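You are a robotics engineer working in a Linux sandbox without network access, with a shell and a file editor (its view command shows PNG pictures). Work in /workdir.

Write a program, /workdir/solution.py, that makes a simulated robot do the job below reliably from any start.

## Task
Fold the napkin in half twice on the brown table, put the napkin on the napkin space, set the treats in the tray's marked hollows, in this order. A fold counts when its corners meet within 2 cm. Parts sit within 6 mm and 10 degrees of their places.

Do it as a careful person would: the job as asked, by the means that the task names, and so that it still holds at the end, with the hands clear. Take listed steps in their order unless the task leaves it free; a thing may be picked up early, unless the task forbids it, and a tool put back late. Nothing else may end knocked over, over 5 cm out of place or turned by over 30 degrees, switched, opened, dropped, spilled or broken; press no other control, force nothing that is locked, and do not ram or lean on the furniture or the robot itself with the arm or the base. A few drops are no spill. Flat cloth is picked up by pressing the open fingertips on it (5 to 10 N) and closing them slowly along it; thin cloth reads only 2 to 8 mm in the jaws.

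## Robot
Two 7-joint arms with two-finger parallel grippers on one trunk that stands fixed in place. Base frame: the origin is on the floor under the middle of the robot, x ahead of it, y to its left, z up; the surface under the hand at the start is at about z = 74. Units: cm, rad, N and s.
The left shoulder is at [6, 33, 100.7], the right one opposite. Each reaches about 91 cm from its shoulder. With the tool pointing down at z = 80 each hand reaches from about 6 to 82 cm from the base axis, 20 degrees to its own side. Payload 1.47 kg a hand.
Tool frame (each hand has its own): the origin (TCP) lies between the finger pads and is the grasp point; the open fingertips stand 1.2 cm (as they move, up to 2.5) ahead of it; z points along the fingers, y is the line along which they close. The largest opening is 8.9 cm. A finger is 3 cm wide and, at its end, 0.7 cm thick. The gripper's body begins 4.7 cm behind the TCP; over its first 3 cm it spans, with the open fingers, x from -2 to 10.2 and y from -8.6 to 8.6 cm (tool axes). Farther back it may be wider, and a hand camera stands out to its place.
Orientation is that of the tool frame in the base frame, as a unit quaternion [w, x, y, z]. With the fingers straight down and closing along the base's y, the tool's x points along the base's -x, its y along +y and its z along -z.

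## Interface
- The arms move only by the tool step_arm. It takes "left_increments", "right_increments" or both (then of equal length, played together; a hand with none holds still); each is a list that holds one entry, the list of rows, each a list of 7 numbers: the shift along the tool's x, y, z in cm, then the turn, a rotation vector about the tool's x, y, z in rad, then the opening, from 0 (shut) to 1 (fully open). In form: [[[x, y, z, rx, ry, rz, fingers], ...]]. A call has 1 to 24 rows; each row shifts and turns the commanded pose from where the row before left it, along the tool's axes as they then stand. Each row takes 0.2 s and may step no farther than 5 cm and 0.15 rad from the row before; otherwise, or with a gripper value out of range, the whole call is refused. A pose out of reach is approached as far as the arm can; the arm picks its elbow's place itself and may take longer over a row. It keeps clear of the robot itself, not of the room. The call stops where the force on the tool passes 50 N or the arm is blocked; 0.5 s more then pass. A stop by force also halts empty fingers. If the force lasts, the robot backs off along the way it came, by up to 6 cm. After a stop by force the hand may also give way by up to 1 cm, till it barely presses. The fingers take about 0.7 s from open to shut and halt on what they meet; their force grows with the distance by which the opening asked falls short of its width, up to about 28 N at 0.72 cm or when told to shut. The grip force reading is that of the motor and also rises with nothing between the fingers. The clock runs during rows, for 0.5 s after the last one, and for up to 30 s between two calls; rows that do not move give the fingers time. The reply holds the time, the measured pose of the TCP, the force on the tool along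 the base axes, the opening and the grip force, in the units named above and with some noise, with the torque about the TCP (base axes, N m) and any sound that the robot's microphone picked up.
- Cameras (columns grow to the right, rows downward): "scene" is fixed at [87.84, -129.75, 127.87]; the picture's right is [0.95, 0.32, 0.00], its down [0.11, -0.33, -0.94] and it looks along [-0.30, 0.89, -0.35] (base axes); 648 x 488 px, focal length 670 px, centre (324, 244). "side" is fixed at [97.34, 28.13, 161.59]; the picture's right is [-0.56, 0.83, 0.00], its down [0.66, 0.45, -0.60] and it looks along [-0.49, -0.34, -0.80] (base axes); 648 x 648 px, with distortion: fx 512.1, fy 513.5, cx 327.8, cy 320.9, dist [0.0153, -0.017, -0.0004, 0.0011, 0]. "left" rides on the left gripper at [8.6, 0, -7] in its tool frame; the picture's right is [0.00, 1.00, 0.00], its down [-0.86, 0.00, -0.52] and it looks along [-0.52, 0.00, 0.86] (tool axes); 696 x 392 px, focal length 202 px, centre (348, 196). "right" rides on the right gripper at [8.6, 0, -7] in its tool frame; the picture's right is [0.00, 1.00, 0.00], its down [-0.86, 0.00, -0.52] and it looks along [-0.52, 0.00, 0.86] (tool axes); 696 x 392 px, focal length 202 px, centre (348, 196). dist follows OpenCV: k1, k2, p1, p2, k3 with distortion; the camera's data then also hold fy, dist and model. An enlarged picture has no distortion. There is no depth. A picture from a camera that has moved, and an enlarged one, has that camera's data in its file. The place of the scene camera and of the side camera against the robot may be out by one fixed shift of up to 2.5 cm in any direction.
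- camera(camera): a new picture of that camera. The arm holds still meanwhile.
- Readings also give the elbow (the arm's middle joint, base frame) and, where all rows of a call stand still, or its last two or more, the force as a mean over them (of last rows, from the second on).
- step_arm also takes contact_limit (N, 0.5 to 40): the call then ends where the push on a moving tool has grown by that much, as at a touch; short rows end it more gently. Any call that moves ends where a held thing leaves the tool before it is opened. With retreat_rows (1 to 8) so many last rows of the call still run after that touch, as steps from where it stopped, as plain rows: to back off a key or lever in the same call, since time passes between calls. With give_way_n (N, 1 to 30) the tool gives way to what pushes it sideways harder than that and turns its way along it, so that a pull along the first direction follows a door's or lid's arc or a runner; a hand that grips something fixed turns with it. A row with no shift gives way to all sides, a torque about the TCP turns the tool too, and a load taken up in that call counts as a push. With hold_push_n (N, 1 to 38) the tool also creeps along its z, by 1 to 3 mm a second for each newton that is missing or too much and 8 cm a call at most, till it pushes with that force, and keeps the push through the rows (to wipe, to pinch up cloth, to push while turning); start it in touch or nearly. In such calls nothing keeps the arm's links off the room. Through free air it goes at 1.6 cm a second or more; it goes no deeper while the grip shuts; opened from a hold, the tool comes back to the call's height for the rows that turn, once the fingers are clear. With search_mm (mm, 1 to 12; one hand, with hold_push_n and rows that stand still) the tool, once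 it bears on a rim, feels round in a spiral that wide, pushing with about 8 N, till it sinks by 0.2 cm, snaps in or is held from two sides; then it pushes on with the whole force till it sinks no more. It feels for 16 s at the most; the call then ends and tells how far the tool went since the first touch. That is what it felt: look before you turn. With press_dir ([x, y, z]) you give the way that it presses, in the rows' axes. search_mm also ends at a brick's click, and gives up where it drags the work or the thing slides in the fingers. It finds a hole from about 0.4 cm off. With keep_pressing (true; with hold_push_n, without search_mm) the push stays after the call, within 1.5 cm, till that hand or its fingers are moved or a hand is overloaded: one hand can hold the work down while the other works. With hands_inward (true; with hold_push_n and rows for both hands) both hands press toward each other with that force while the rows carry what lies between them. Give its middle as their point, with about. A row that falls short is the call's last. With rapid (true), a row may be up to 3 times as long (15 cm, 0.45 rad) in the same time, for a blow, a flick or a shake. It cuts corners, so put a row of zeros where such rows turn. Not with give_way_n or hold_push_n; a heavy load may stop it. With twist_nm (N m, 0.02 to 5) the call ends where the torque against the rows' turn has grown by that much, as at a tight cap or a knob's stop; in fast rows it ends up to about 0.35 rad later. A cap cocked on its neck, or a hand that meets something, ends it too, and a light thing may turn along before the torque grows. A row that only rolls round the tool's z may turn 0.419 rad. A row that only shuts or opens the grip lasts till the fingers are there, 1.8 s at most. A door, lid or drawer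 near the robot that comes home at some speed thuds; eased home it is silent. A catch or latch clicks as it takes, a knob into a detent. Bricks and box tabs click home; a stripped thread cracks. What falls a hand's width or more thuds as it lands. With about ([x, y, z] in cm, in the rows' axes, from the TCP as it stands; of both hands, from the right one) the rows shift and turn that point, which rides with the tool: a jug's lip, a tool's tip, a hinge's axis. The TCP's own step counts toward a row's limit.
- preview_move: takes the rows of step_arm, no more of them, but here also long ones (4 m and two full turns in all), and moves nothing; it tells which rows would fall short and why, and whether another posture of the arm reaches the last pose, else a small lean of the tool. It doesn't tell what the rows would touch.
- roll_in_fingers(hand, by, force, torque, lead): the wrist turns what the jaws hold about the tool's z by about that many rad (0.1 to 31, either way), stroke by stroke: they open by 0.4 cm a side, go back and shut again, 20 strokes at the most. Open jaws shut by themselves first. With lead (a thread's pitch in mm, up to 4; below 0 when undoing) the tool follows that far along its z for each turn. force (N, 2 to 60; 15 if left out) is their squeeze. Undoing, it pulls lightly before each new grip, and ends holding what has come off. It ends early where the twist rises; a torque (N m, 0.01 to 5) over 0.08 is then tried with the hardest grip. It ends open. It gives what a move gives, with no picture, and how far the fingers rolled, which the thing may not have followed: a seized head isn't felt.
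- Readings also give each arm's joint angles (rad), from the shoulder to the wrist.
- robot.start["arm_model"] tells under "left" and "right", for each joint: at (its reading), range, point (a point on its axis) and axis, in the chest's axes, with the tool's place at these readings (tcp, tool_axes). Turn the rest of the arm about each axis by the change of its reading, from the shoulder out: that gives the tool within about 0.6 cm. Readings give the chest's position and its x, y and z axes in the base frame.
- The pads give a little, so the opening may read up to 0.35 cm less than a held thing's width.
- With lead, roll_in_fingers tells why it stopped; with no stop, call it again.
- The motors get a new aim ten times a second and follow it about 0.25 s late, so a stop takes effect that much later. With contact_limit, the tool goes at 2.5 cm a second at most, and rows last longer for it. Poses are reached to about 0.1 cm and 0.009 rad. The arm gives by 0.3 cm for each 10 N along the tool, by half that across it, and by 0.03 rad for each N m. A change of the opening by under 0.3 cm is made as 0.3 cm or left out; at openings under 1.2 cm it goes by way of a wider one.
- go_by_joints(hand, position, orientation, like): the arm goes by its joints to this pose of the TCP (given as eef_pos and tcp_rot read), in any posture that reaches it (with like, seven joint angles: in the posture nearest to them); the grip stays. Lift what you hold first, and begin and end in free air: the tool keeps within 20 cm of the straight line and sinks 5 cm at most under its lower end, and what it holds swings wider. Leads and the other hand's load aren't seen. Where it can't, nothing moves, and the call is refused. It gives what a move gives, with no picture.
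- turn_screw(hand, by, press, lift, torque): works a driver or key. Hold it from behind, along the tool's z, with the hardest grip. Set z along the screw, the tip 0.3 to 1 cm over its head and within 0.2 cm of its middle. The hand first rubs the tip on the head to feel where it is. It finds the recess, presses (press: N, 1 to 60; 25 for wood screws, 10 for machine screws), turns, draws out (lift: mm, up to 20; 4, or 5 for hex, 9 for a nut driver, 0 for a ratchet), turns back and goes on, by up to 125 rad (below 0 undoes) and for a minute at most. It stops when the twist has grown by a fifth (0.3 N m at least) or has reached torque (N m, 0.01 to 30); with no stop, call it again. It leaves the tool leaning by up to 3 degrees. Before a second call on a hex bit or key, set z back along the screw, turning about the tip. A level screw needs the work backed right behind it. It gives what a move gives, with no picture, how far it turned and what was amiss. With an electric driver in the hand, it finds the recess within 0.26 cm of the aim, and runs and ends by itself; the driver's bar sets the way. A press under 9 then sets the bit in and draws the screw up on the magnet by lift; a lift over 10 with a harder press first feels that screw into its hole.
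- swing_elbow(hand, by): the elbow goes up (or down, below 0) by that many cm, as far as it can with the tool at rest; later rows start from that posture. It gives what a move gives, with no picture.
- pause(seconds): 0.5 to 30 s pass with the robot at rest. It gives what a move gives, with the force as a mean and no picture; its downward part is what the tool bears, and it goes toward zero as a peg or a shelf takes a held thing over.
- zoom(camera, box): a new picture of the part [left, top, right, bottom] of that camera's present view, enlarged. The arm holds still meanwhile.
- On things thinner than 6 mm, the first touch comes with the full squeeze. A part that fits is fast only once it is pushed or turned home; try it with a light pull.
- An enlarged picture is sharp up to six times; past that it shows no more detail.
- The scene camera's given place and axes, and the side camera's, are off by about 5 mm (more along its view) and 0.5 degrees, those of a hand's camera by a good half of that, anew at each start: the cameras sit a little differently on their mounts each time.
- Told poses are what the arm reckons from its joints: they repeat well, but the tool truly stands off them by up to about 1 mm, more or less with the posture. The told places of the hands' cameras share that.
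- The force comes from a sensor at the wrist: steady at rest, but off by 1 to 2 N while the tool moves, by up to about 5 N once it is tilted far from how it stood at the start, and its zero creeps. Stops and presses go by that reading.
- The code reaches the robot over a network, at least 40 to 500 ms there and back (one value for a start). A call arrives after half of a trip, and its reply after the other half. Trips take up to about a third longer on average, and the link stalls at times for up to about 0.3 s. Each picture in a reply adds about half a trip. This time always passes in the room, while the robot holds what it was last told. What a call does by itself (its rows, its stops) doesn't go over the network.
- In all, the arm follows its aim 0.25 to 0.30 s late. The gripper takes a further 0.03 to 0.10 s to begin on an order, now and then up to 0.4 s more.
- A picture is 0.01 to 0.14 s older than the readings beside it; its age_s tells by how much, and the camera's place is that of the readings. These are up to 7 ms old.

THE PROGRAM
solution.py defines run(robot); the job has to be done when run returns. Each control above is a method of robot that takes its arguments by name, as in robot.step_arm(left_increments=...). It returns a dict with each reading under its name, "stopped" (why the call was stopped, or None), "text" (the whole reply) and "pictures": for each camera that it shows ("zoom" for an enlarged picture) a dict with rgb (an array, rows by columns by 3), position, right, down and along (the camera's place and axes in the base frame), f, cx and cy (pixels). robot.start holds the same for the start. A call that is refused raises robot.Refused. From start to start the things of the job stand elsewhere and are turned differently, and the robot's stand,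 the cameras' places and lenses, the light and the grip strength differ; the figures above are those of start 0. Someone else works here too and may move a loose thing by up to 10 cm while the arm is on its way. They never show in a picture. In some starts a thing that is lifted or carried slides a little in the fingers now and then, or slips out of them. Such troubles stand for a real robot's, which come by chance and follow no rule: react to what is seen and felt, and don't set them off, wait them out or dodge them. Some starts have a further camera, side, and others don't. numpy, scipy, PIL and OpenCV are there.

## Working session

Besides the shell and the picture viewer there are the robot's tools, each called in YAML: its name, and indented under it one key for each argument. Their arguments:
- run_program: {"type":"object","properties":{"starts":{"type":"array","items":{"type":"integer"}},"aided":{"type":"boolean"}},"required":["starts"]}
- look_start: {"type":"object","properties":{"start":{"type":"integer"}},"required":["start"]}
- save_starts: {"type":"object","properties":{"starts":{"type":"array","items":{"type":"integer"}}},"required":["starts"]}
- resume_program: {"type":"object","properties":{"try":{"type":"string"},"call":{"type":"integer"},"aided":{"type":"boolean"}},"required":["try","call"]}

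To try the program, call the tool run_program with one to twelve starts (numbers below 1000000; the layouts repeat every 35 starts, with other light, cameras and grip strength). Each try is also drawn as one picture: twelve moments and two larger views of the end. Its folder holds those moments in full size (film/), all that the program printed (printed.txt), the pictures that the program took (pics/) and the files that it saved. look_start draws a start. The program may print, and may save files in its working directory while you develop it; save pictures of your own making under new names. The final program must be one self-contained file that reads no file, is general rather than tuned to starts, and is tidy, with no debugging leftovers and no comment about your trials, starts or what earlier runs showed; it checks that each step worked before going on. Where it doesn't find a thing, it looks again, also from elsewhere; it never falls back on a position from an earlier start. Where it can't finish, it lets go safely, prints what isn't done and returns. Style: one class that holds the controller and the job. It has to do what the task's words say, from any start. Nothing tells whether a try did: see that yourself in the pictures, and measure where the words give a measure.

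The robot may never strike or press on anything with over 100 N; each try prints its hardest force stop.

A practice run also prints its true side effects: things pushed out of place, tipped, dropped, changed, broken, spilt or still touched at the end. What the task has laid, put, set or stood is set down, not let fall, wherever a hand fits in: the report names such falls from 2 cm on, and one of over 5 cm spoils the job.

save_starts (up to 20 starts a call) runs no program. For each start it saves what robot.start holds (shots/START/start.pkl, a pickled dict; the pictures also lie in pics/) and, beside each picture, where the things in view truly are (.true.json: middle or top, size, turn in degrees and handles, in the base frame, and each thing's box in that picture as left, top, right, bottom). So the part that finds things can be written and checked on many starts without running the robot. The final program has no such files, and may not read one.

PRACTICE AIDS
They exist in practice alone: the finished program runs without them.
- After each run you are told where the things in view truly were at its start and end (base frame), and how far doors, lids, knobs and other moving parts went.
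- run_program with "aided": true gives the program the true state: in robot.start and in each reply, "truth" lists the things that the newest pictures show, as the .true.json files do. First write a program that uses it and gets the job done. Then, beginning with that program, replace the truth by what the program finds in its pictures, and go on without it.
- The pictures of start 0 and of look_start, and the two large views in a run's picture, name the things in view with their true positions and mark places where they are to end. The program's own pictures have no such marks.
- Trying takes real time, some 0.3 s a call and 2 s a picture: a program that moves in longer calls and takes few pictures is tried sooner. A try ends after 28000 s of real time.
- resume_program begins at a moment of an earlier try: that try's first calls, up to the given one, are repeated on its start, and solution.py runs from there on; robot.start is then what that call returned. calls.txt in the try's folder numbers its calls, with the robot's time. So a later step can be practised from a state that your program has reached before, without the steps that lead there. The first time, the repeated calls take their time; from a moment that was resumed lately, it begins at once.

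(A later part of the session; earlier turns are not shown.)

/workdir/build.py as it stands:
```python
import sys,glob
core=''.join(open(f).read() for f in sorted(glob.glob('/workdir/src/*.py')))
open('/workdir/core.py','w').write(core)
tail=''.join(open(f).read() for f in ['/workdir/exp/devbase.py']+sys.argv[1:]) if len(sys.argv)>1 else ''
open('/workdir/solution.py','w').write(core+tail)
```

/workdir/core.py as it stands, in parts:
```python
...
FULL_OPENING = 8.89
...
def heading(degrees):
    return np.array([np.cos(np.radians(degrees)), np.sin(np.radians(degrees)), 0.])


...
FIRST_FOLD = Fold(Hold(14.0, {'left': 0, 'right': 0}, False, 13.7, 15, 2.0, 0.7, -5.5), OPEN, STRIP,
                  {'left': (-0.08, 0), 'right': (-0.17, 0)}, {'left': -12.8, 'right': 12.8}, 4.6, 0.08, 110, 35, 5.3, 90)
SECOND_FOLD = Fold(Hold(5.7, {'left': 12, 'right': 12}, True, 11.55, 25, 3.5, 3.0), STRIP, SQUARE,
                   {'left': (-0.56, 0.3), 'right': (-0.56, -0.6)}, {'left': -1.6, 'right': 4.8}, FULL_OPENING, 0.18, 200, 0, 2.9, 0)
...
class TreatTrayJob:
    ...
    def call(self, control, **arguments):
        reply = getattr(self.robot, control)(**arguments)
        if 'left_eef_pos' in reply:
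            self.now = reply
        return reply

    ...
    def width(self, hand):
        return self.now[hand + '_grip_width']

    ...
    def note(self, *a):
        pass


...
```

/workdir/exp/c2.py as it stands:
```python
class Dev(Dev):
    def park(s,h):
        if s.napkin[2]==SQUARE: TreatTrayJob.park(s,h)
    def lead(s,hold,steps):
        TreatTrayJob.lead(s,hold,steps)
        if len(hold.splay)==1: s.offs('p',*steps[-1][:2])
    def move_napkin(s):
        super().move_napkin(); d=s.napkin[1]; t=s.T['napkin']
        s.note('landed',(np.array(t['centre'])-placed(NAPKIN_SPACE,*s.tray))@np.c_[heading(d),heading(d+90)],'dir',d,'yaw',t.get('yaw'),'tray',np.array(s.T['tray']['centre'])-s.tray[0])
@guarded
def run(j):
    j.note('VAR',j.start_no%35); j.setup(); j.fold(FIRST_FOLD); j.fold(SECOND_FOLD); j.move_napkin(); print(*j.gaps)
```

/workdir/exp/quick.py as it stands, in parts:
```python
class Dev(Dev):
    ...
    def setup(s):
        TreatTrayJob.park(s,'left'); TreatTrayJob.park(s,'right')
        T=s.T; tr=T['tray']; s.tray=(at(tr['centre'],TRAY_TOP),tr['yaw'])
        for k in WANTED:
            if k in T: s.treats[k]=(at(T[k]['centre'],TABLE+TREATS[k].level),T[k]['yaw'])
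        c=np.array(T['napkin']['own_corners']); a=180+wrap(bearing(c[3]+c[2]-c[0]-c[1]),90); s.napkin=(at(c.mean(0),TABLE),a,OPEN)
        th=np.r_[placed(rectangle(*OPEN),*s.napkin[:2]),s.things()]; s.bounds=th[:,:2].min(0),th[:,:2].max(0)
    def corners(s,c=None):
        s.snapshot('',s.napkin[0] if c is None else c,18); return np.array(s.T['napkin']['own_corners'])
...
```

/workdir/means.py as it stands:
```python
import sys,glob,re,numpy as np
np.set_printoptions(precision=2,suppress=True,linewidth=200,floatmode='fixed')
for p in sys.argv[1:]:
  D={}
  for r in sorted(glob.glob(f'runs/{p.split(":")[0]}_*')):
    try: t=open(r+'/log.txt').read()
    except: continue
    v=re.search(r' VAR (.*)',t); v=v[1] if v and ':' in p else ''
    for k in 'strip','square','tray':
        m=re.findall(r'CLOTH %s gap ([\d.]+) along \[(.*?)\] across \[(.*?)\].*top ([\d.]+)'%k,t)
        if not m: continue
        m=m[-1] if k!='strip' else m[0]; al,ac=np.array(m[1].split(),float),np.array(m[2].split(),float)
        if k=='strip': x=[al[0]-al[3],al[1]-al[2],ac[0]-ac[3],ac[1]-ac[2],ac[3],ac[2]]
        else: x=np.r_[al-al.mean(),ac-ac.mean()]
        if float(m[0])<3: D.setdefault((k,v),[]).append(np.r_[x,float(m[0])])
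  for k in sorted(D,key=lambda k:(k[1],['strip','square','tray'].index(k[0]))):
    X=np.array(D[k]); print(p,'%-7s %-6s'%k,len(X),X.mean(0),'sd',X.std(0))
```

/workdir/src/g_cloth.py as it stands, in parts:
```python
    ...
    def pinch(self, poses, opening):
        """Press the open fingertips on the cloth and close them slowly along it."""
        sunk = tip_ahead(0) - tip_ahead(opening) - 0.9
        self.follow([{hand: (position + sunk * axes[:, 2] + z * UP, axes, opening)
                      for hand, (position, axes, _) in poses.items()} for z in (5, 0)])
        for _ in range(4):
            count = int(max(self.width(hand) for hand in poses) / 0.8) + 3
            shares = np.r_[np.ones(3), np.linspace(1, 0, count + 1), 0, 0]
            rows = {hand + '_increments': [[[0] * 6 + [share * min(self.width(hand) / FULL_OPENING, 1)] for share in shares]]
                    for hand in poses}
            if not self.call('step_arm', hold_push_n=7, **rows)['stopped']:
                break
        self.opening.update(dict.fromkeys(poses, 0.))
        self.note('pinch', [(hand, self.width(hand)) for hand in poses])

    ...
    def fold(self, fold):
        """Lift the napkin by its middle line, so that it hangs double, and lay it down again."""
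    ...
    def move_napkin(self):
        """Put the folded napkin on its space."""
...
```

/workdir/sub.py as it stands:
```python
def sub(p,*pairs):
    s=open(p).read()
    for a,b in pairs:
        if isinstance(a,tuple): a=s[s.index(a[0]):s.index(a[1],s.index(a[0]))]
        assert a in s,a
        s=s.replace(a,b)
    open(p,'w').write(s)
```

run_program:
  starts: [1050,1054,1057,1059,1067,1069,1085,1089,1092,1094,1102,1104]
  aided: true

```text
start 1050: the program ran to its end; ended at 239 s after 50 calls; force stops 0; side effects: none; picture: runs/049_start1050/film.png
truly, at the start (base frame, cm): napkin middle [50.6, 17.4, 74.2], its own corners [[34.8, 33.2, 74.0], [34.2, 2.1, 74.0], [66.2, 1.1, 74.1], [66.8, 33.1, 74.0]], 100% lying open; brown table top [66.0, -5.0, 74.0], turned -90.0 degrees; napkin space top [47.1, -22.0, 74.8], turned -94.0 degrees; wooden treat tray middle [46.5, -31.1, 74.9], turned -94.0 degrees; small milk bottle middle [65.7, -58.3, 79.2], turned 145.0 degrees; mince pie middle [78.3, -30.0, 75.4], turned -69.0 degrees; small orange middle [68.8, -30.3, 76.2], turned 134.0 degrees; small apple middle [78.0, -13.7, 76.4], turned -91.0 degrees; carrot middle [64.8, -11.9, 75.1], turned 25.0 degrees
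truly, at the end (base frame, cm): napkin middle [41.8, 11.5, 75.0], its own corners [[46.8, 6.0, 74.1], [46.1, 6.9, 74.1], [40.6, 4.1, 74.4], [47.4, 6.7, 74.1]], 11% lying open; brown table top [66.0, -5.0, 74.0], turned -90.0 degrees; napkin space top [47.1, -22.0, 74.8], turned -94.0 degrees; wooden treat tray middle [46.5, -31.1, 74.9], turned -94.0 degrees; small milk bottle middle [65.7, -58.3, 79.2], turned 145.0 degrees; mince pie middle [78.3, -30.0, 75.4], turned -69.0 degrees; small orange middle [68.8, -30.3, 76.2], turned 134.0 degrees; small apple middle [78.0, -13.7, 76.4], turned -91.0 degrees; carrot middle [64.8, -11.9, 75.1], turned 25.0 degrees
strip 0.2 square 7.3

start 1054: the program ran to its end; ended at 107 s after 22 calls; force stops 0; side effects: eve napkin is still touched; picture: runs/049_start1054/film.png
truly, at the start (base frame, cm): napkin middle [47.6, 19.6, 74.2], its own corners [[37.4, 39.5, 74.0], [27.4, 10.0, 74.0], [57.5, -0.6, 74.1], [67.8, 29.7, 74.0]], 100% lying open; brown table top [61.0, -5.0, 74.0], turned -90.0 degrees; napkin space top [41.6, -18.1, 74.8], turned -90.0 degrees; wooden treat tray middle [41.6, -27.2, 74.9], turned -90.0 degrees; small milk bottle middle [67.2, -25.6, 79.2], turned 177.0 degrees; mince pie middle [73.5, -44.6, 75.4], turned 123.0 degrees; small orange middle [60.3, -48.5, 76.2], turned 57.0 degrees; small apple middle [58.7, -37.7, 76.4], turned -168.0 degrees; carrot middle [69.2, -11.1, 75.1], turned 17.0 degrees
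truly, at the end (base frame, cm): napkin middle [49.7, 13.6, 74.6], its own corners [[62.7, 10.4, 74.0], [41.7, 2.6, 74.0], [41.6, 2.8, 74.1], [62.7, 10.8, 74.0]], 35% lying open; brown table top [61.0, -5.0, 74.0], turned -90.0 degrees; napkin space top [41.6, -18.1, 74.8], turned -90.0 degrees; wooden treat tray middle [41.6, -27.2, 74.9], turned -90.0 degrees; small milk bottle middle [67.2, -25.6, 79.2], turned 177.0 degrees; mince pie middle [73.5, -44.6, 75.4], turned 123.0 degrees; small orange middle [60.3, -48.5, 76.2], turned 57.0 degrees; small apple middle [58.7, -37.7, 76.4], turned -168.0 degrees; carrot middle [69.2, -11.1, 75.1], turned 17.0 degrees; blue greeting card middle [87.0, 7.0, 79.3], turned -81.0 degrees; green greeting card middle [87.0, 23.0, 79.3], turned -96.0 degrees; red greeting card middle [87.0, 39.0, 79.3], turned -76.0 degrees
EXC Refused('the controller broke the call off; the robot may have moved')

start 1057: the program ran to its end; ended at 328 s after 64 calls; force stops 0; side effects: none; picture: runs/049_start1057/film.png
truly, at the start (base frame, cm): napkin middle [56.4, 20.9, 74.2], its own corners [[35.8, 29.6, 74.0], [47.0, 0.6, 74.0], [77.0, 11.8, 74.1], [65.4, 41.6, 74.0]], 100% lying open; brown table top [66.0, -5.0, 74.0], turned -90.0 degrees; napkin space top [44.4, -21.4, 74.8], turned -87.0 degrees; wooden treat tray middle [44.8, -30.5, 74.9], turned -87.0 degrees; small milk bottle middle [65.6, -55.0, 79.2], turned 137.0 degrees; mince pie middle [64.4, -28.0, 75.4], turned -146.0 degrees; small orange middle [66.1, -45.3, 76.2], turned 88.0 degrees; small apple middle [81.1, -13.1, 76.4], turned 45.0 degrees; carrot middle [69.7, -16.3, 75.1], turned -17.0 degrees
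truly, at the end (base frame, cm): napkin middle [42.2, 10.9, 75.0], its own corners [[45.9, 5.5, 74.3], [45.1, 5.1, 74.5], [41.2, 5.1, 74.0], [46.0, 6.1, 74.3]], 8% lying open; brown table top [66.0, -5.0, 74.0], turned -90.0 degrees; napkin space top [44.4, -21.4, 74.8], turned -87.0 degrees; wooden treat tray middle [44.8, -30.5, 74.9], turned -87.0 degrees; small milk bottle middle [65.6, -55.0, 79.2], turned 137.0 degrees; mince pie middle [64.4, -28.0, 75.4], turned -146.0 degrees; small orange middle [66.1, -45.3, 76.2], turned 88.0 degrees; small apple middle [81.1, -13.1, 76.4], turned 45.0 degrees; carrot middle [69.7, -16.3, 75.1], turned -17.0 degrees
strip 0.4 strip 2.5 square 4.9

start 1059: the program ran to its end; ended at 318 s after 63 calls; force stops 0; side effects: none; picture: runs/049_start1059/film.png
truly, at the start (base frame, cm): napkin middle [44.9, 19.4, 74.2], its own corners [[28.6, 34.8, 74.0], [29.0, 3.7, 74.0], [60.9, 3.6, 74.1], [60.6, 35.6, 74.0]], 100% lying open; brown table top [61.0, -5.0, 74.0], turned -90.0 degrees; napkin space top [40.6, -24.9, 74.8], turned -90.0 degrees; wooden treat tray middle [40.7, -34.0, 74.9], turned -90.0 degrees; small milk bottle middle [58.3, -16.3, 79.2], turned -78.0 degrees; mince pie middle [67.8, -21.0, 75.4], turned -178.0 degrees; small orange middle [61.1, -39.9, 76.2], turned 114.0 degrees; small apple middle [58.9, -31.1, 76.4], turned -89.0 degrees; carrot middle [68.6, -6.7, 75.1], turned 22.0 degrees
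truly, at the end (base frame, cm): napkin middle [40.7, 11.4, 74.5], its own corners [[44.2, 4.5, 74.3], [43.1, 5.0, 74.0], [41.0, 3.5, 74.0], [43.7, 4.9, 74.8]], 11% lying open; brown table top [61.0, -5.0, 74.0], turned -90.0 degrees; napkin space top [40.6, -24.9, 74.8], turned -90.0 degrees; wooden treat tray middle [40.7, -34.0, 74.9], turned -90.0 degrees; small milk bottle middle [58.3, -16.3, 79.2], turned -78.0 degrees; mince pie middle [67.8, -21.0, 75.4], turned -178.0 degrees; small orange middle [61.1, -39.9, 76.2], turned 114.0 degrees; small apple middle [58.9, -31.1, 76.4], turned -89.0 degrees; carrot middle [68.6, -6.7, 75.1], turned 22.0 degrees
strip 0.2 strip 0.6 square 3.4

start 1067: the program ran to its end; ended at 76 s after 28 calls; force stops 0; side effects: none; picture: runs/049_start1067/film.png
truly, at the start (base frame, cm): napkin middle [51.4, 19.6, 74.2], its own corners [[35.4, 35.3, 74.0], [35.2, 4.2, 74.0], [67.2, 3.5, 74.1], [67.4, 35.5, 74.0]], 100% lying open; brown table top [61.0, -5.0, 74.0], turned -90.0 degrees; napkin space top [44.2, -21.9, 74.8], turned -89.0 degrees; wooden treat tray middle [44.4, -31.1, 74.9], turned -89.0 degrees; small milk bottle middle [69.4, -26.7, 79.2], turned -13.0 degrees; mince pie middle [74.9, -14.7, 75.4], turned 24.0 degrees; small orange middle [72.7, -51.7, 76.2], turned -154.0 degrees; small apple middle [76.5, -5.8, 76.4], turned 55.0 degrees; carrot middle [62.2, -12.5, 75.1], turned 17.0 degrees
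truly, at the end (base frame, cm): napkin middle [45.2, 12.7, 74.6], its own corners [[54.8, 9.0, 74.0], [54.6, 9.1, 74.0], [54.6, 8.8, 74.0], [54.3, 8.8, 74.4]], 21% lying open; brown table top [61.0, -5.0, 74.0], turned -90.0 degrees; napkin space top [44.2, -21.9, 74.8], turned -89.0 degrees; wooden treat tray middle [44.4, -31.1, 74.9], turned -89.0 degrees; small milk bottle middle [69.4, -26.7, 79.2], turned -13.0 degrees; mince pie middle [74.9, -14.7, 75.4], turned 24.0 degrees; small orange middle [72.7, -51.7, 76.2], turned -154.0 degrees; small apple middle [76.5, -5.8, 76.4], turned 55.0 degrees; carrot middle [62.2, -12.5, 75.1], turned 17.0 degrees
strip 0.5 square 0.7

start 1069: the program ran to its end; ended at 365 s after 74 calls; force stops 0; side effects: none; picture: runs/049_start1069/film.png
truly, at the start (base frame, cm): napkin middle [50.7, 19.2, 74.2], its own corners [[36.7, 36.6, 74.0], [32.8, 5.7, 74.0], [64.5, 1.4, 74.1], [68.5, 33.1, 74.0]], 100% lying open; brown table top [66.0, -5.0, 74.0], turned -90.0 degrees; napkin space top [44.4, -23.8, 74.8], turned -89.0 degrees; wooden treat tray middle [44.5, -33.0, 74.9], turned -89.0 degrees; small milk bottle middle [76.9, -34.1, 79.2], turned 73.0 degrees; mince pie middle [61.7, -24.0, 75.4], turned 23.0 degrees; small orange middle [65.6, -55.6, 76.2], turned -86.0 degrees; small apple middle [75.4, -19.9, 76.4], turned 20.0 degrees; carrot middle [68.3, -8.2, 75.1], turned 3.0 degrees
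truly, at the end (base frame, cm): napkin middle [41.8, 12.0, 74.9], its own corners [[45.5, 4.9, 74.4], [45.3, 6.4, 74.5], [42.3, 4.5, 74.0], [45.3, 5.5, 74.3]], 9% lying open; brown table top [66.0, -5.0, 74.0], turned -90.0 degrees; napkin space top [44.4, -23.8, 74.8], turned -89.0 degrees; wooden treat tray middle [44.5, -33.0, 74.9], turned -89.0 degrees; small milk bottle middle [76.9, -34.1, 79.2], turned 73.0 degrees; mince pie middle [61.7, -24.0, 75.4], turned 23.0 degrees; small orange middle [65.6, -55.6, 76.2], turned -86.0 degrees; small apple middle [75.4, -19.9, 76.4], turned 20.0 degrees; carrot middle [68.3, -8.2, 75.1], turned 3.0 degrees
strip 0.6 strip 1.6 strip 2.1 square 3.4

start 1085: the program ran to its end; ended at 87 s after 29 calls; force stops 0; side effects: none; picture: runs/049_start1085/film.png
truly, at the start (base frame, cm): napkin middle [50.6, 17.4, 74.2], its own corners [[34.8, 33.2, 74.0], [34.2, 2.1, 74.0], [66.2, 1.1, 74.1], [66.8, 33.1, 74.0]], 100% lying open; brown table top [66.0, -5.0, 74.0], turned -90.0 degrees; napkin space top [47.1, -22.0, 74.8], turned -94.0 degrees; wooden treat tray middle [46.5, -31.1, 74.9], turned -94.0 degrees; small milk bottle middle [65.7, -58.3, 79.2], turned 145.0 degrees; mince pie middle [78.3, -30.0, 75.4], turned -69.0 degrees; small orange middle [68.8, -30.3, 76.2], turned 134.0 degrees; small apple middle [78.0, -13.7, 76.4], turned -91.0 degrees; carrot middle [64.8, -11.9, 75.1], turned 25.0 degrees
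truly, at the end (base frame, cm): napkin middle [45.5, 12.6, 74.4], its own corners [[55.1, 8.5, 74.1], [55.1, 8.1, 74.1], [54.7, 8.3, 74.0], [54.8, 8.3, 74.2]], 23% lying open; brown table top [66.0, -5.0, 74.0], turned -90.0 degrees; napkin space top [47.1, -22.0, 74.8], turned -94.0 degrees; wooden treat tray middle [46.5, -31.1, 74.9], turned -94.0 degrees; small milk bottle middle [65.7, -58.3, 79.2], turned 145.0 degrees; mince pie middle [78.3, -30.0, 75.4], turned -69.0 degrees; small orange middle [68.8, -30.3, 76.2], turned 134.0 degrees; small apple middle [78.0, -13.7, 76.4], turned -91.0 degrees; carrot middle [64.8, -11.9, 75.1], turned 25.0 degrees
strip 0.2 square 0.5

start 1089: the program ran to its end; ended at 86 s after 30 calls; force stops 0; side effects: none; picture: runs/049_start1089/film.png
truly, at the start (base frame, cm): napkin middle [47.6, 19.6, 74.2], its own corners [[37.3, 39.5, 74.0], [27.4, 10.0, 74.0], [57.5, -0.6, 74.1], [67.8, 29.7, 74.0]], 100% lying open; brown table top [61.0, -5.0, 74.0], turned -90.0 degrees; napkin space top [41.6, -18.1, 74.8], turned -90.0 degrees; wooden treat tray middle [41.6, -27.2, 74.9], turned -90.0 degrees; small milk bottle middle [67.2, -25.6, 79.2], turned 177.0 degrees; mince pie middle [73.5, -44.5, 75.4], turned 123.0 degrees; small orange middle [60.3, -48.5, 76.2], turned 57.0 degrees; small apple middle [58.7, -37.7, 76.4], turned -168.0 degrees; carrot middle [69.2, -11.0, 75.1], turned 17.0 degrees
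truly, at the end (base frame, cm): napkin middle [45.4, 12.5, 74.5], its own corners [[54.8, 7.8, 74.1], [54.6, 8.3, 74.1], [54.7, 8.1, 74.0], [54.5, 7.5, 74.2]], 23% lying open; brown table top [61.0, -5.0, 74.0], turned -90.0 degrees; napkin space top [41.6, -18.1, 74.8], turned -90.0 degrees; wooden treat tray middle [41.6, -27.2, 74.9], turned -90.0 degrees; small milk bottle middle [67.2, -25.6, 79.2], turned 177.0 degrees; mince pie middle [73.5, -44.5, 75.4], turned 123.0 degrees; small orange middle [60.3, -48.5, 76.2], turned 57.0 degrees; small apple middle [58.7, -37.7, 76.4], turned -168.0 degrees; carrot middle [69.2, -11.0, 75.1], turned 17.0 degrees
strip 0.2 square 0.8

start 1092: the program ran to its end; ended at 86 s after 28 calls; force stops 0; side effects: none; picture: runs/049_start1092/film.png
truly, at the start (base frame, cm): napkin middle [56.4, 20.9, 74.2], its own corners [[35.8, 29.6, 74.0], [47.0, 0.6, 74.0], [77.0, 11.8, 74.1], [65.4, 41.6, 74.0]], 100% lying open; brown table top [66.0, -5.0, 74.0], turned -90.0 degrees; napkin space top [44.4, -21.4, 74.8], turned -87.0 degrees; wooden treat tray middle [44.8, -30.5, 74.9], turned -87.0 degrees; small milk bottle middle [65.6, -55.0, 79.2], turned 137.0 degrees; mince pie middle [64.4, -28.0, 75.4], turned -146.0 degrees; small orange middle [66.2, -45.2, 76.2], turned 88.0 degrees; small apple middle [81.1, -13.1, 76.4], turned 45.0 degrees; carrot middle [69.7, -16.3, 75.1], turned -17.0 degrees
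truly, at the end (base frame, cm): napkin middle [45.4, 12.7, 74.4], its own corners [[55.0, 8.4, 74.1], [54.7, 8.2, 74.1], [54.7, 8.3, 74.0], [54.6, 8.6, 74.2]], 23% lying open; brown table top [66.0, -5.0, 74.0], turned -90.0 degrees; napkin space top [44.4, -21.4, 74.8], turned -87.0 degrees; wooden treat tray middle [44.8, -30.5, 74.9], turned -87.0 degrees; small milk bottle middle [65.6, -55.0, 79.2], turned 137.0 degrees; mince pie middle [64.4, -28.0, 75.4], turned -146.0 degrees; small orange middle [66.2, -45.2, 76.2], turned 88.0 degrees; small apple middle [81.1, -13.1, 76.4], turned 45.0 degrees; carrot middle [69.7, -16.3, 75.1], turned -17.0 degrees
strip 0.2 square 0.5

start 1094: the program ran to its end; ended at 80 s after 28 calls; force stops 0; side effects: none; picture: runs/049_start1094/film.png
truly, at the start (base frame, cm): napkin middle [44.9, 19.4, 74.2], its own corners [[28.7, 34.8, 74.0], [29.0, 3.7, 74.0], [60.9, 3.6, 74.1], [60.6, 35.5, 74.0]], 100% lying open; brown table top [61.0, -5.0, 74.0], turned -90.0 degrees; napkin space top [40.6, -24.9, 74.8], turned -90.0 degrees; wooden treat tray middle [40.6, -34.0, 74.9], turned -90.0 degrees; small milk bottle middle [58.3, -16.3, 79.2], turned -78.0 degrees; mince pie middle [67.8, -21.0, 75.4], turned -178.0 degrees; small orange middle [61.1, -39.9, 76.2], turned 114.0 degrees; small apple middle [58.9, -31.1, 76.4], turned -89.0 degrees; carrot middle [68.6, -6.7, 75.1], turned 22.0 degrees
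truly, at the end (base frame, cm): napkin middle [45.2, 12.6, 74.5], its own corners [[55.0, 8.9, 74.4], [55.0, 9.1, 74.4], [54.8, 9.1, 74.0], [54.7, 9.1, 74.4]], 22% lying open; brown table top [61.0, -5.0, 74.0], turned -90.0 degrees; napkin space top [40.6, -24.9, 74.8], turned -90.0 degrees; wooden treat tray middle [40.6, -34.0, 74.9], turned -90.0 degrees; small milk bottle middle [58.3, -16.3, 79.2], turned -78.0 degrees; mince pie middle [67.8, -21.0, 75.4], turned -178.0 degrees; small orange middle [61.1, -39.9, 76.2], turned 114.0 degrees; small apple middle [58.9, -31.1, 76.4], turned -89.0 degrees; carrot middle [68.6, -6.7, 75.1], turned 22.0 degrees
strip 0.2 square 0.5

start 1102: the program ran to its end; ended at 94 s after 29 calls; force stops 0; side effects: none; picture: runs/049_start1102/film.png
truly, at the start (base frame, cm): napkin middle [51.4, 19.6, 74.2], its own corners [[35.4, 35.3, 74.0], [35.2, 4.2, 74.0], [67.2, 3.5, 74.1], [67.4, 35.5, 74.0]], 100% lying open; brown table top [61.0, -5.0, 74.0], turned -90.0 degrees; napkin space top [44.2, -21.9, 74.8], turned -89.0 degrees; wooden treat tray middle [44.4, -31.1, 74.9], turned -89.0 degrees; small milk bottle middle [69.4, -26.7, 79.2], turned -13.0 degrees; mince pie middle [74.9, -14.7, 75.4], turned 24.0 degrees; small orange middle [72.7, -51.7, 76.2], turned -154.0 degrees; small apple middle [76.5, -5.8, 76.4], turned 55.0 degrees; carrot middle [62.2, -12.5, 75.1], turned 17.0 degrees
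truly, at the end (base frame, cm): napkin middle [45.5, 12.6, 74.5], its own corners [[55.5, 9.2, 74.1], [55.5, 9.2, 74.0], [54.7, 8.5, 74.0], [55.0, 9.1, 74.1]], 22% lying open; brown table top [61.0, -5.0, 74.0], turned -90.0 degrees; napkin space top [44.2, -21.9, 74.8], turned -89.0 degrees; wooden treat tray middle [44.4, -31.1, 74.9], turned -89.0 degrees; small milk bottle middle [69.4, -26.7, 79.2], turned -13.0 degrees; mince pie middle [74.9, -14.7, 75.4], turned 24.0 degrees; small orange middle [72.7, -51.7, 76.2], turned -154.0 degrees; small apple middle [76.5, -5.8, 76.4], turned 55.0 degrees; carrot middle [62.2, -12.5, 75.1], turned 17.0 degrees
strip 0.4 square 1.1

start 1104: the program ran to its end; ended at 86 s after 29 calls; force stops 0; side effects: none; picture: runs/049_start1104/film.png
truly, at the start (base frame, cm): napkin middle [50.7, 19.2, 74.2], its own corners [[36.7, 36.6, 74.0], [32.8, 5.7, 74.0], [64.5, 1.4, 74.1], [68.5, 33.1, 74.0]], 100% lying open; brown table top [66.0, -5.0, 74.0], turned -90.0 degrees; napkin space top [44.4, -23.8, 74.8], turned -89.0 degrees; wooden treat tray middle [44.5, -33.0, 74.9], turned -89.0 degrees; small milk bottle middle [76.9, -34.1, 79.2], turned 73.0 degrees; mince pie middle [61.7, -24.0, 75.4], turned 23.0 degrees; small orange middle [65.6, -55.6, 76.2], turned -86.0 degrees; small apple middle [75.4, -19.9, 76.4], turned 20.0 degrees; carrot middle [68.3, -8.2, 75.1], turned 3.0 degrees
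truly, at the end (base frame, cm): napkin middle [45.3, 12.6, 74.6], its own corners [[54.8, 8.7, 74.2], [54.3, 7.9, 74.1], [54.6, 8.1, 74.0], [54.4, 8.6, 74.3]], 22% lying open; brown table top [66.0, -5.0, 74.0], turned -90.0 degrees; napkin space top [44.4, -23.8, 74.8], turned -89.0 degrees; wooden treat tray middle [44.5, -33.0, 74.9], turned -89.0 degrees; small milk bottle middle [76.9, -34.1, 79.2], turned 73.0 degrees; mince pie middle [61.7, -24.0, 75.4], turned 23.0 degrees; small orange middle [65.6, -55.6, 76.2], turned -86.0 degrees; small apple middle [75.4, -19.9, 76.4], turned 20.0 degrees; carrot middle [68.3, -8.2, 75.1], turned 3.0 degrees
strip 0.6 square 0.9
```

```bash
cd /workdir
for r in runs/049_*; do echo $r $(grep -hE "VAR|pinch|DRAW|STOPPED" $r/log.txt | cut -c1-110 | sed 's/^[0-9|]* //' | head -7 | tr '\n' ';'); done; python means.py 049:
```

```text
runs/049_start1050 VAR p14;pinch ((left 0.20) (right 0.15));pinch ((left 7.28) (right 7.28));DRAW [4.93 5.19 5.16 4.9 ] [ 0.22 -0.34 -0.25 0.12];STOPPED step_arm stopped in row 5 (right hand): the held thing left the tool; the commanded pose is now;pinch ((left 7.45) (right 7.55));DRAW [4.9 5.6 5.25 4.74] [-0.19 -0.31 0.1 -0.03];
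runs/049_start1054 VAR p14;pinch ((left 0.15) (right 0.15));Traceback (most recent call last): | File "solution.py", line 1306, in run | try: f(j) | ;
runs/049_start1057 VAR p14;pinch ((left 0.17) (right 0.17));pinch ((left 7.64) (right 7.35));DRAW [4.62 5.29 5.27 4.42] [-0.05 -0.01 0.31 -0.29];STOPPED step_arm stopped in row 5 (right hand): the held thing left the tool; the commanded pose is now;pinch ((left 7.35) (right 7.35));DRAW [4.7 5.61 5.2 4.49] [-0.4 0.01 -0.04 -0.64];
runs/049_start1059 VAR p14;pinch ((left 0.17) (right 0.17));pinch ((left 0.20) (right 5.84));DRAW [4.84 5.67 5.64 4.67] [ 0.14 0.8 0.9 -0.33];STOPPED step_arm stopped in row 5 (right hand): the held thing left the tool; the commanded pose is now;pinch ((right 7.39));DRAW [5.63 5.01 5.53 5.39] [ 1.98 -0.29 0.32 2.5 ];
runs/049_start1067 VAR p14;pinch ((left 0.20) (right 0.16));pinch ((left 0.23) (right 0.23));DRAW [4.33 4.94 5.03 4.17] [-0.15 -0.04 -0.01 -0.3 ];
runs/049_start1069 VAR p14;pinch ((left 0.17) (right 0.17));pinch ((left 9.15) (right 9.11));DRAW [4.09 4.98 4.99 3.9 ] [0.4 0.67 0.35 0.16];STOPPED step_arm stopped in row 5 (left hand): the held thing left the tool; the commanded pose is now ;pinch ((left 0.24) (right 9.11));DRAW [4.14 5.39 5. 3.47] [ 0.81 1.57 2.06 -0.43];
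runs/049_start1085 VAR slow;pinch ((left 0.15) (right 0.15));pinch ((left 0.29) (right 0.20));DRAW [3.98 4.71 4.74 3.89] [-0.08 0.12 0.02 -0.37];
runs/049_start1089 VAR slow;pinch ((left 0.15) (right 0.15));pinch ((left 0.23) (right 0.19));DRAW [4.17 4.87 4.87 4.24] [ 0.17 -0.04 -0.04 0.05];
runs/049_start1092 VAR slow;pinch ((left 0.17) (right 0.17));pinch ((left 0.23) (right 0.23));DRAW [3.99 4.68 4.7 4.12] [-0. -0.36 -0.14 0.05];
runs/049_start1094 VAR slow;pinch ((left 0.14) (right 0.14));pinch ((left 0.22) (right 0.25));DRAW [4.04 4.68 4.8 4.14] [-0.25 -0.06 0.19 -0.28];
runs/049_start1102 VAR slow;pinch ((left 0.15) (right 0.15));pinch ((left 0.23) (right 0.19));DRAW [4.07 4.59 4.68 4.13] [-0.23 -0. 0.03 -0.36];
runs/049_start1104 VAR slow;pinch ((left 0.15) (right 0.15));pinch ((left 0.25) (right 0.25));DRAW [4.18 5. 4.72 4.14] [ 0.09 -0.01 -0.11 -0. ];
049: strip   p14    6 [-0.02 -0.15 -0.23  0.12  7.83  7.87  0.37] sd [0.18 0.14 0.30 0.04 0.05 0.05 0.16]
049: square  p14    1 [-0.28 -0.08  0.02  0.32  0.03 -0.17  0.12  0.03  0.67] sd [0.00 0.00 0.00 0.00 0.00 0.00 0.00 0.00 0.00]
049: strip   slow   6 [-0.10 -0.03 -0.10  0.20  7.83  7.85  0.31] sd [0.08 0.09 0.23 0.10 0.05 0.05 0.15]
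049: square  slow   6 [-0.24 -0.04  0.15  0.13  0.01  0.04  0.04 -0.09  0.71] sd [0.13 0.24 0.23 0.09 0.16 0.24 0.17 0.24 0.25]
```

```bash
cd /workdir && python - <<'E'
from sub import sub
sub('src/g_cloth.py',(("        for _ in range(4):\n            count = int(max(self.width(hand) for hand in poses) / 0.8) + 3","        self.opening.update(dict.fromkeys(poses, 0.))"),
'''        openings = np.r_[[opening] * 3, np.repeat(np.linspace(opening, 0, int(opening / 0.3) + 1)[1:], self.repeat), 0, 0]
        for _ in range(6):
            rows = [[[0] * 6 + [width / FULL_OPENING] for width in openings[:24]]]
            reply = self.call('step_arm', hold_push_n=self.push, **{hand + '_increments': rows for hand in poses})
            openings = openings[openings < max(map(self.width, poses))] if reply['stopped'] else openings[24:]
            if not len(openings):
                break
'''))
E
sed -n '/def pinch/,/def take_up/p' src/g_cloth.py; cat sub.py
cat > exp/p3.py <<'E'
VARS={0:('r1p7',1,7),1:('r2p5',2,5)}
class Dev(Dev):
    def pinch(s,poses,opening):
        m,a,_=s.napkin; B=np.c_[heading(a),heading(a+90)]; c0=np.array(s.T['napkin']['own_corners'])
        super().pinch(poses,opening)
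        d=(s.corners()-c0)@B; s.note('DRAW',np.abs(d[:,0]).round(2),d[:,1].round(2))
@guarded
def run(j):
    v,j.repeat,j.push=VARS[j.start_no//35%len(VARS)]
    j.note('VAR',v); j.setup(); j.fold(FIRST_FOLD); j.fold(SECOND_FOLD); j.move_napkin(); print(*j.gaps)
E
python build.py exp/quick.py exp/c2.py exp/p3.py && python -c "
print([35*k+l for k in (32,33) for l in (1,2,10,11,3,15)])"
```

```text
    def pinch(self, poses, opening):
        """Press the open fingertips on the cloth and close them slowly along it."""
        sunk = tip_ahead(0) - tip_ahead(opening) - 0.9
        self.follow([{hand: (position + sunk * axes[:, 2] + z * UP, axes, opening)
                      for hand, (position, axes, _) in poses.items()} for z in (5, 0)])
        openings = np.r_[[opening] * 3, np.repeat(np.linspace(opening, 0, int(opening / 0.3) + 1)[1:], self.repeat), 0, 0]
        for _ in range(6):
            rows = [[[0] * 6 + [width / FULL_OPENING] for width in openings[:24]]]
            reply = self.call('step_arm', hold_push_n=self.push, **{hand + '_increments': rows for hand in poses})
            openings = openings[openings < max(map(self.width, poses))] if reply['stopped'] else openings[24:]
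            if not len(openings):
                break
        self.opening.update(dict.fromkeys(poses, 0.))
        self.note('pinch', [(hand, self.width(hand)) for hand in poses])

    def take_up(self, fold):
def sub(p,*pairs):
    s=open(p).read()
    for a,b in pairs:
        if isinstance(a,tuple): a=s[s.index(a[0]):s.index(a[1],s.index(a[0]))]
        assert a in s,a
        s=s.replace(a,b)
    open(p,'w').write(s)
[1121, 1122, 1130, 1131, 1123, 1135, 1156, 1157, 1165, 1166, 1158, 1170]
```

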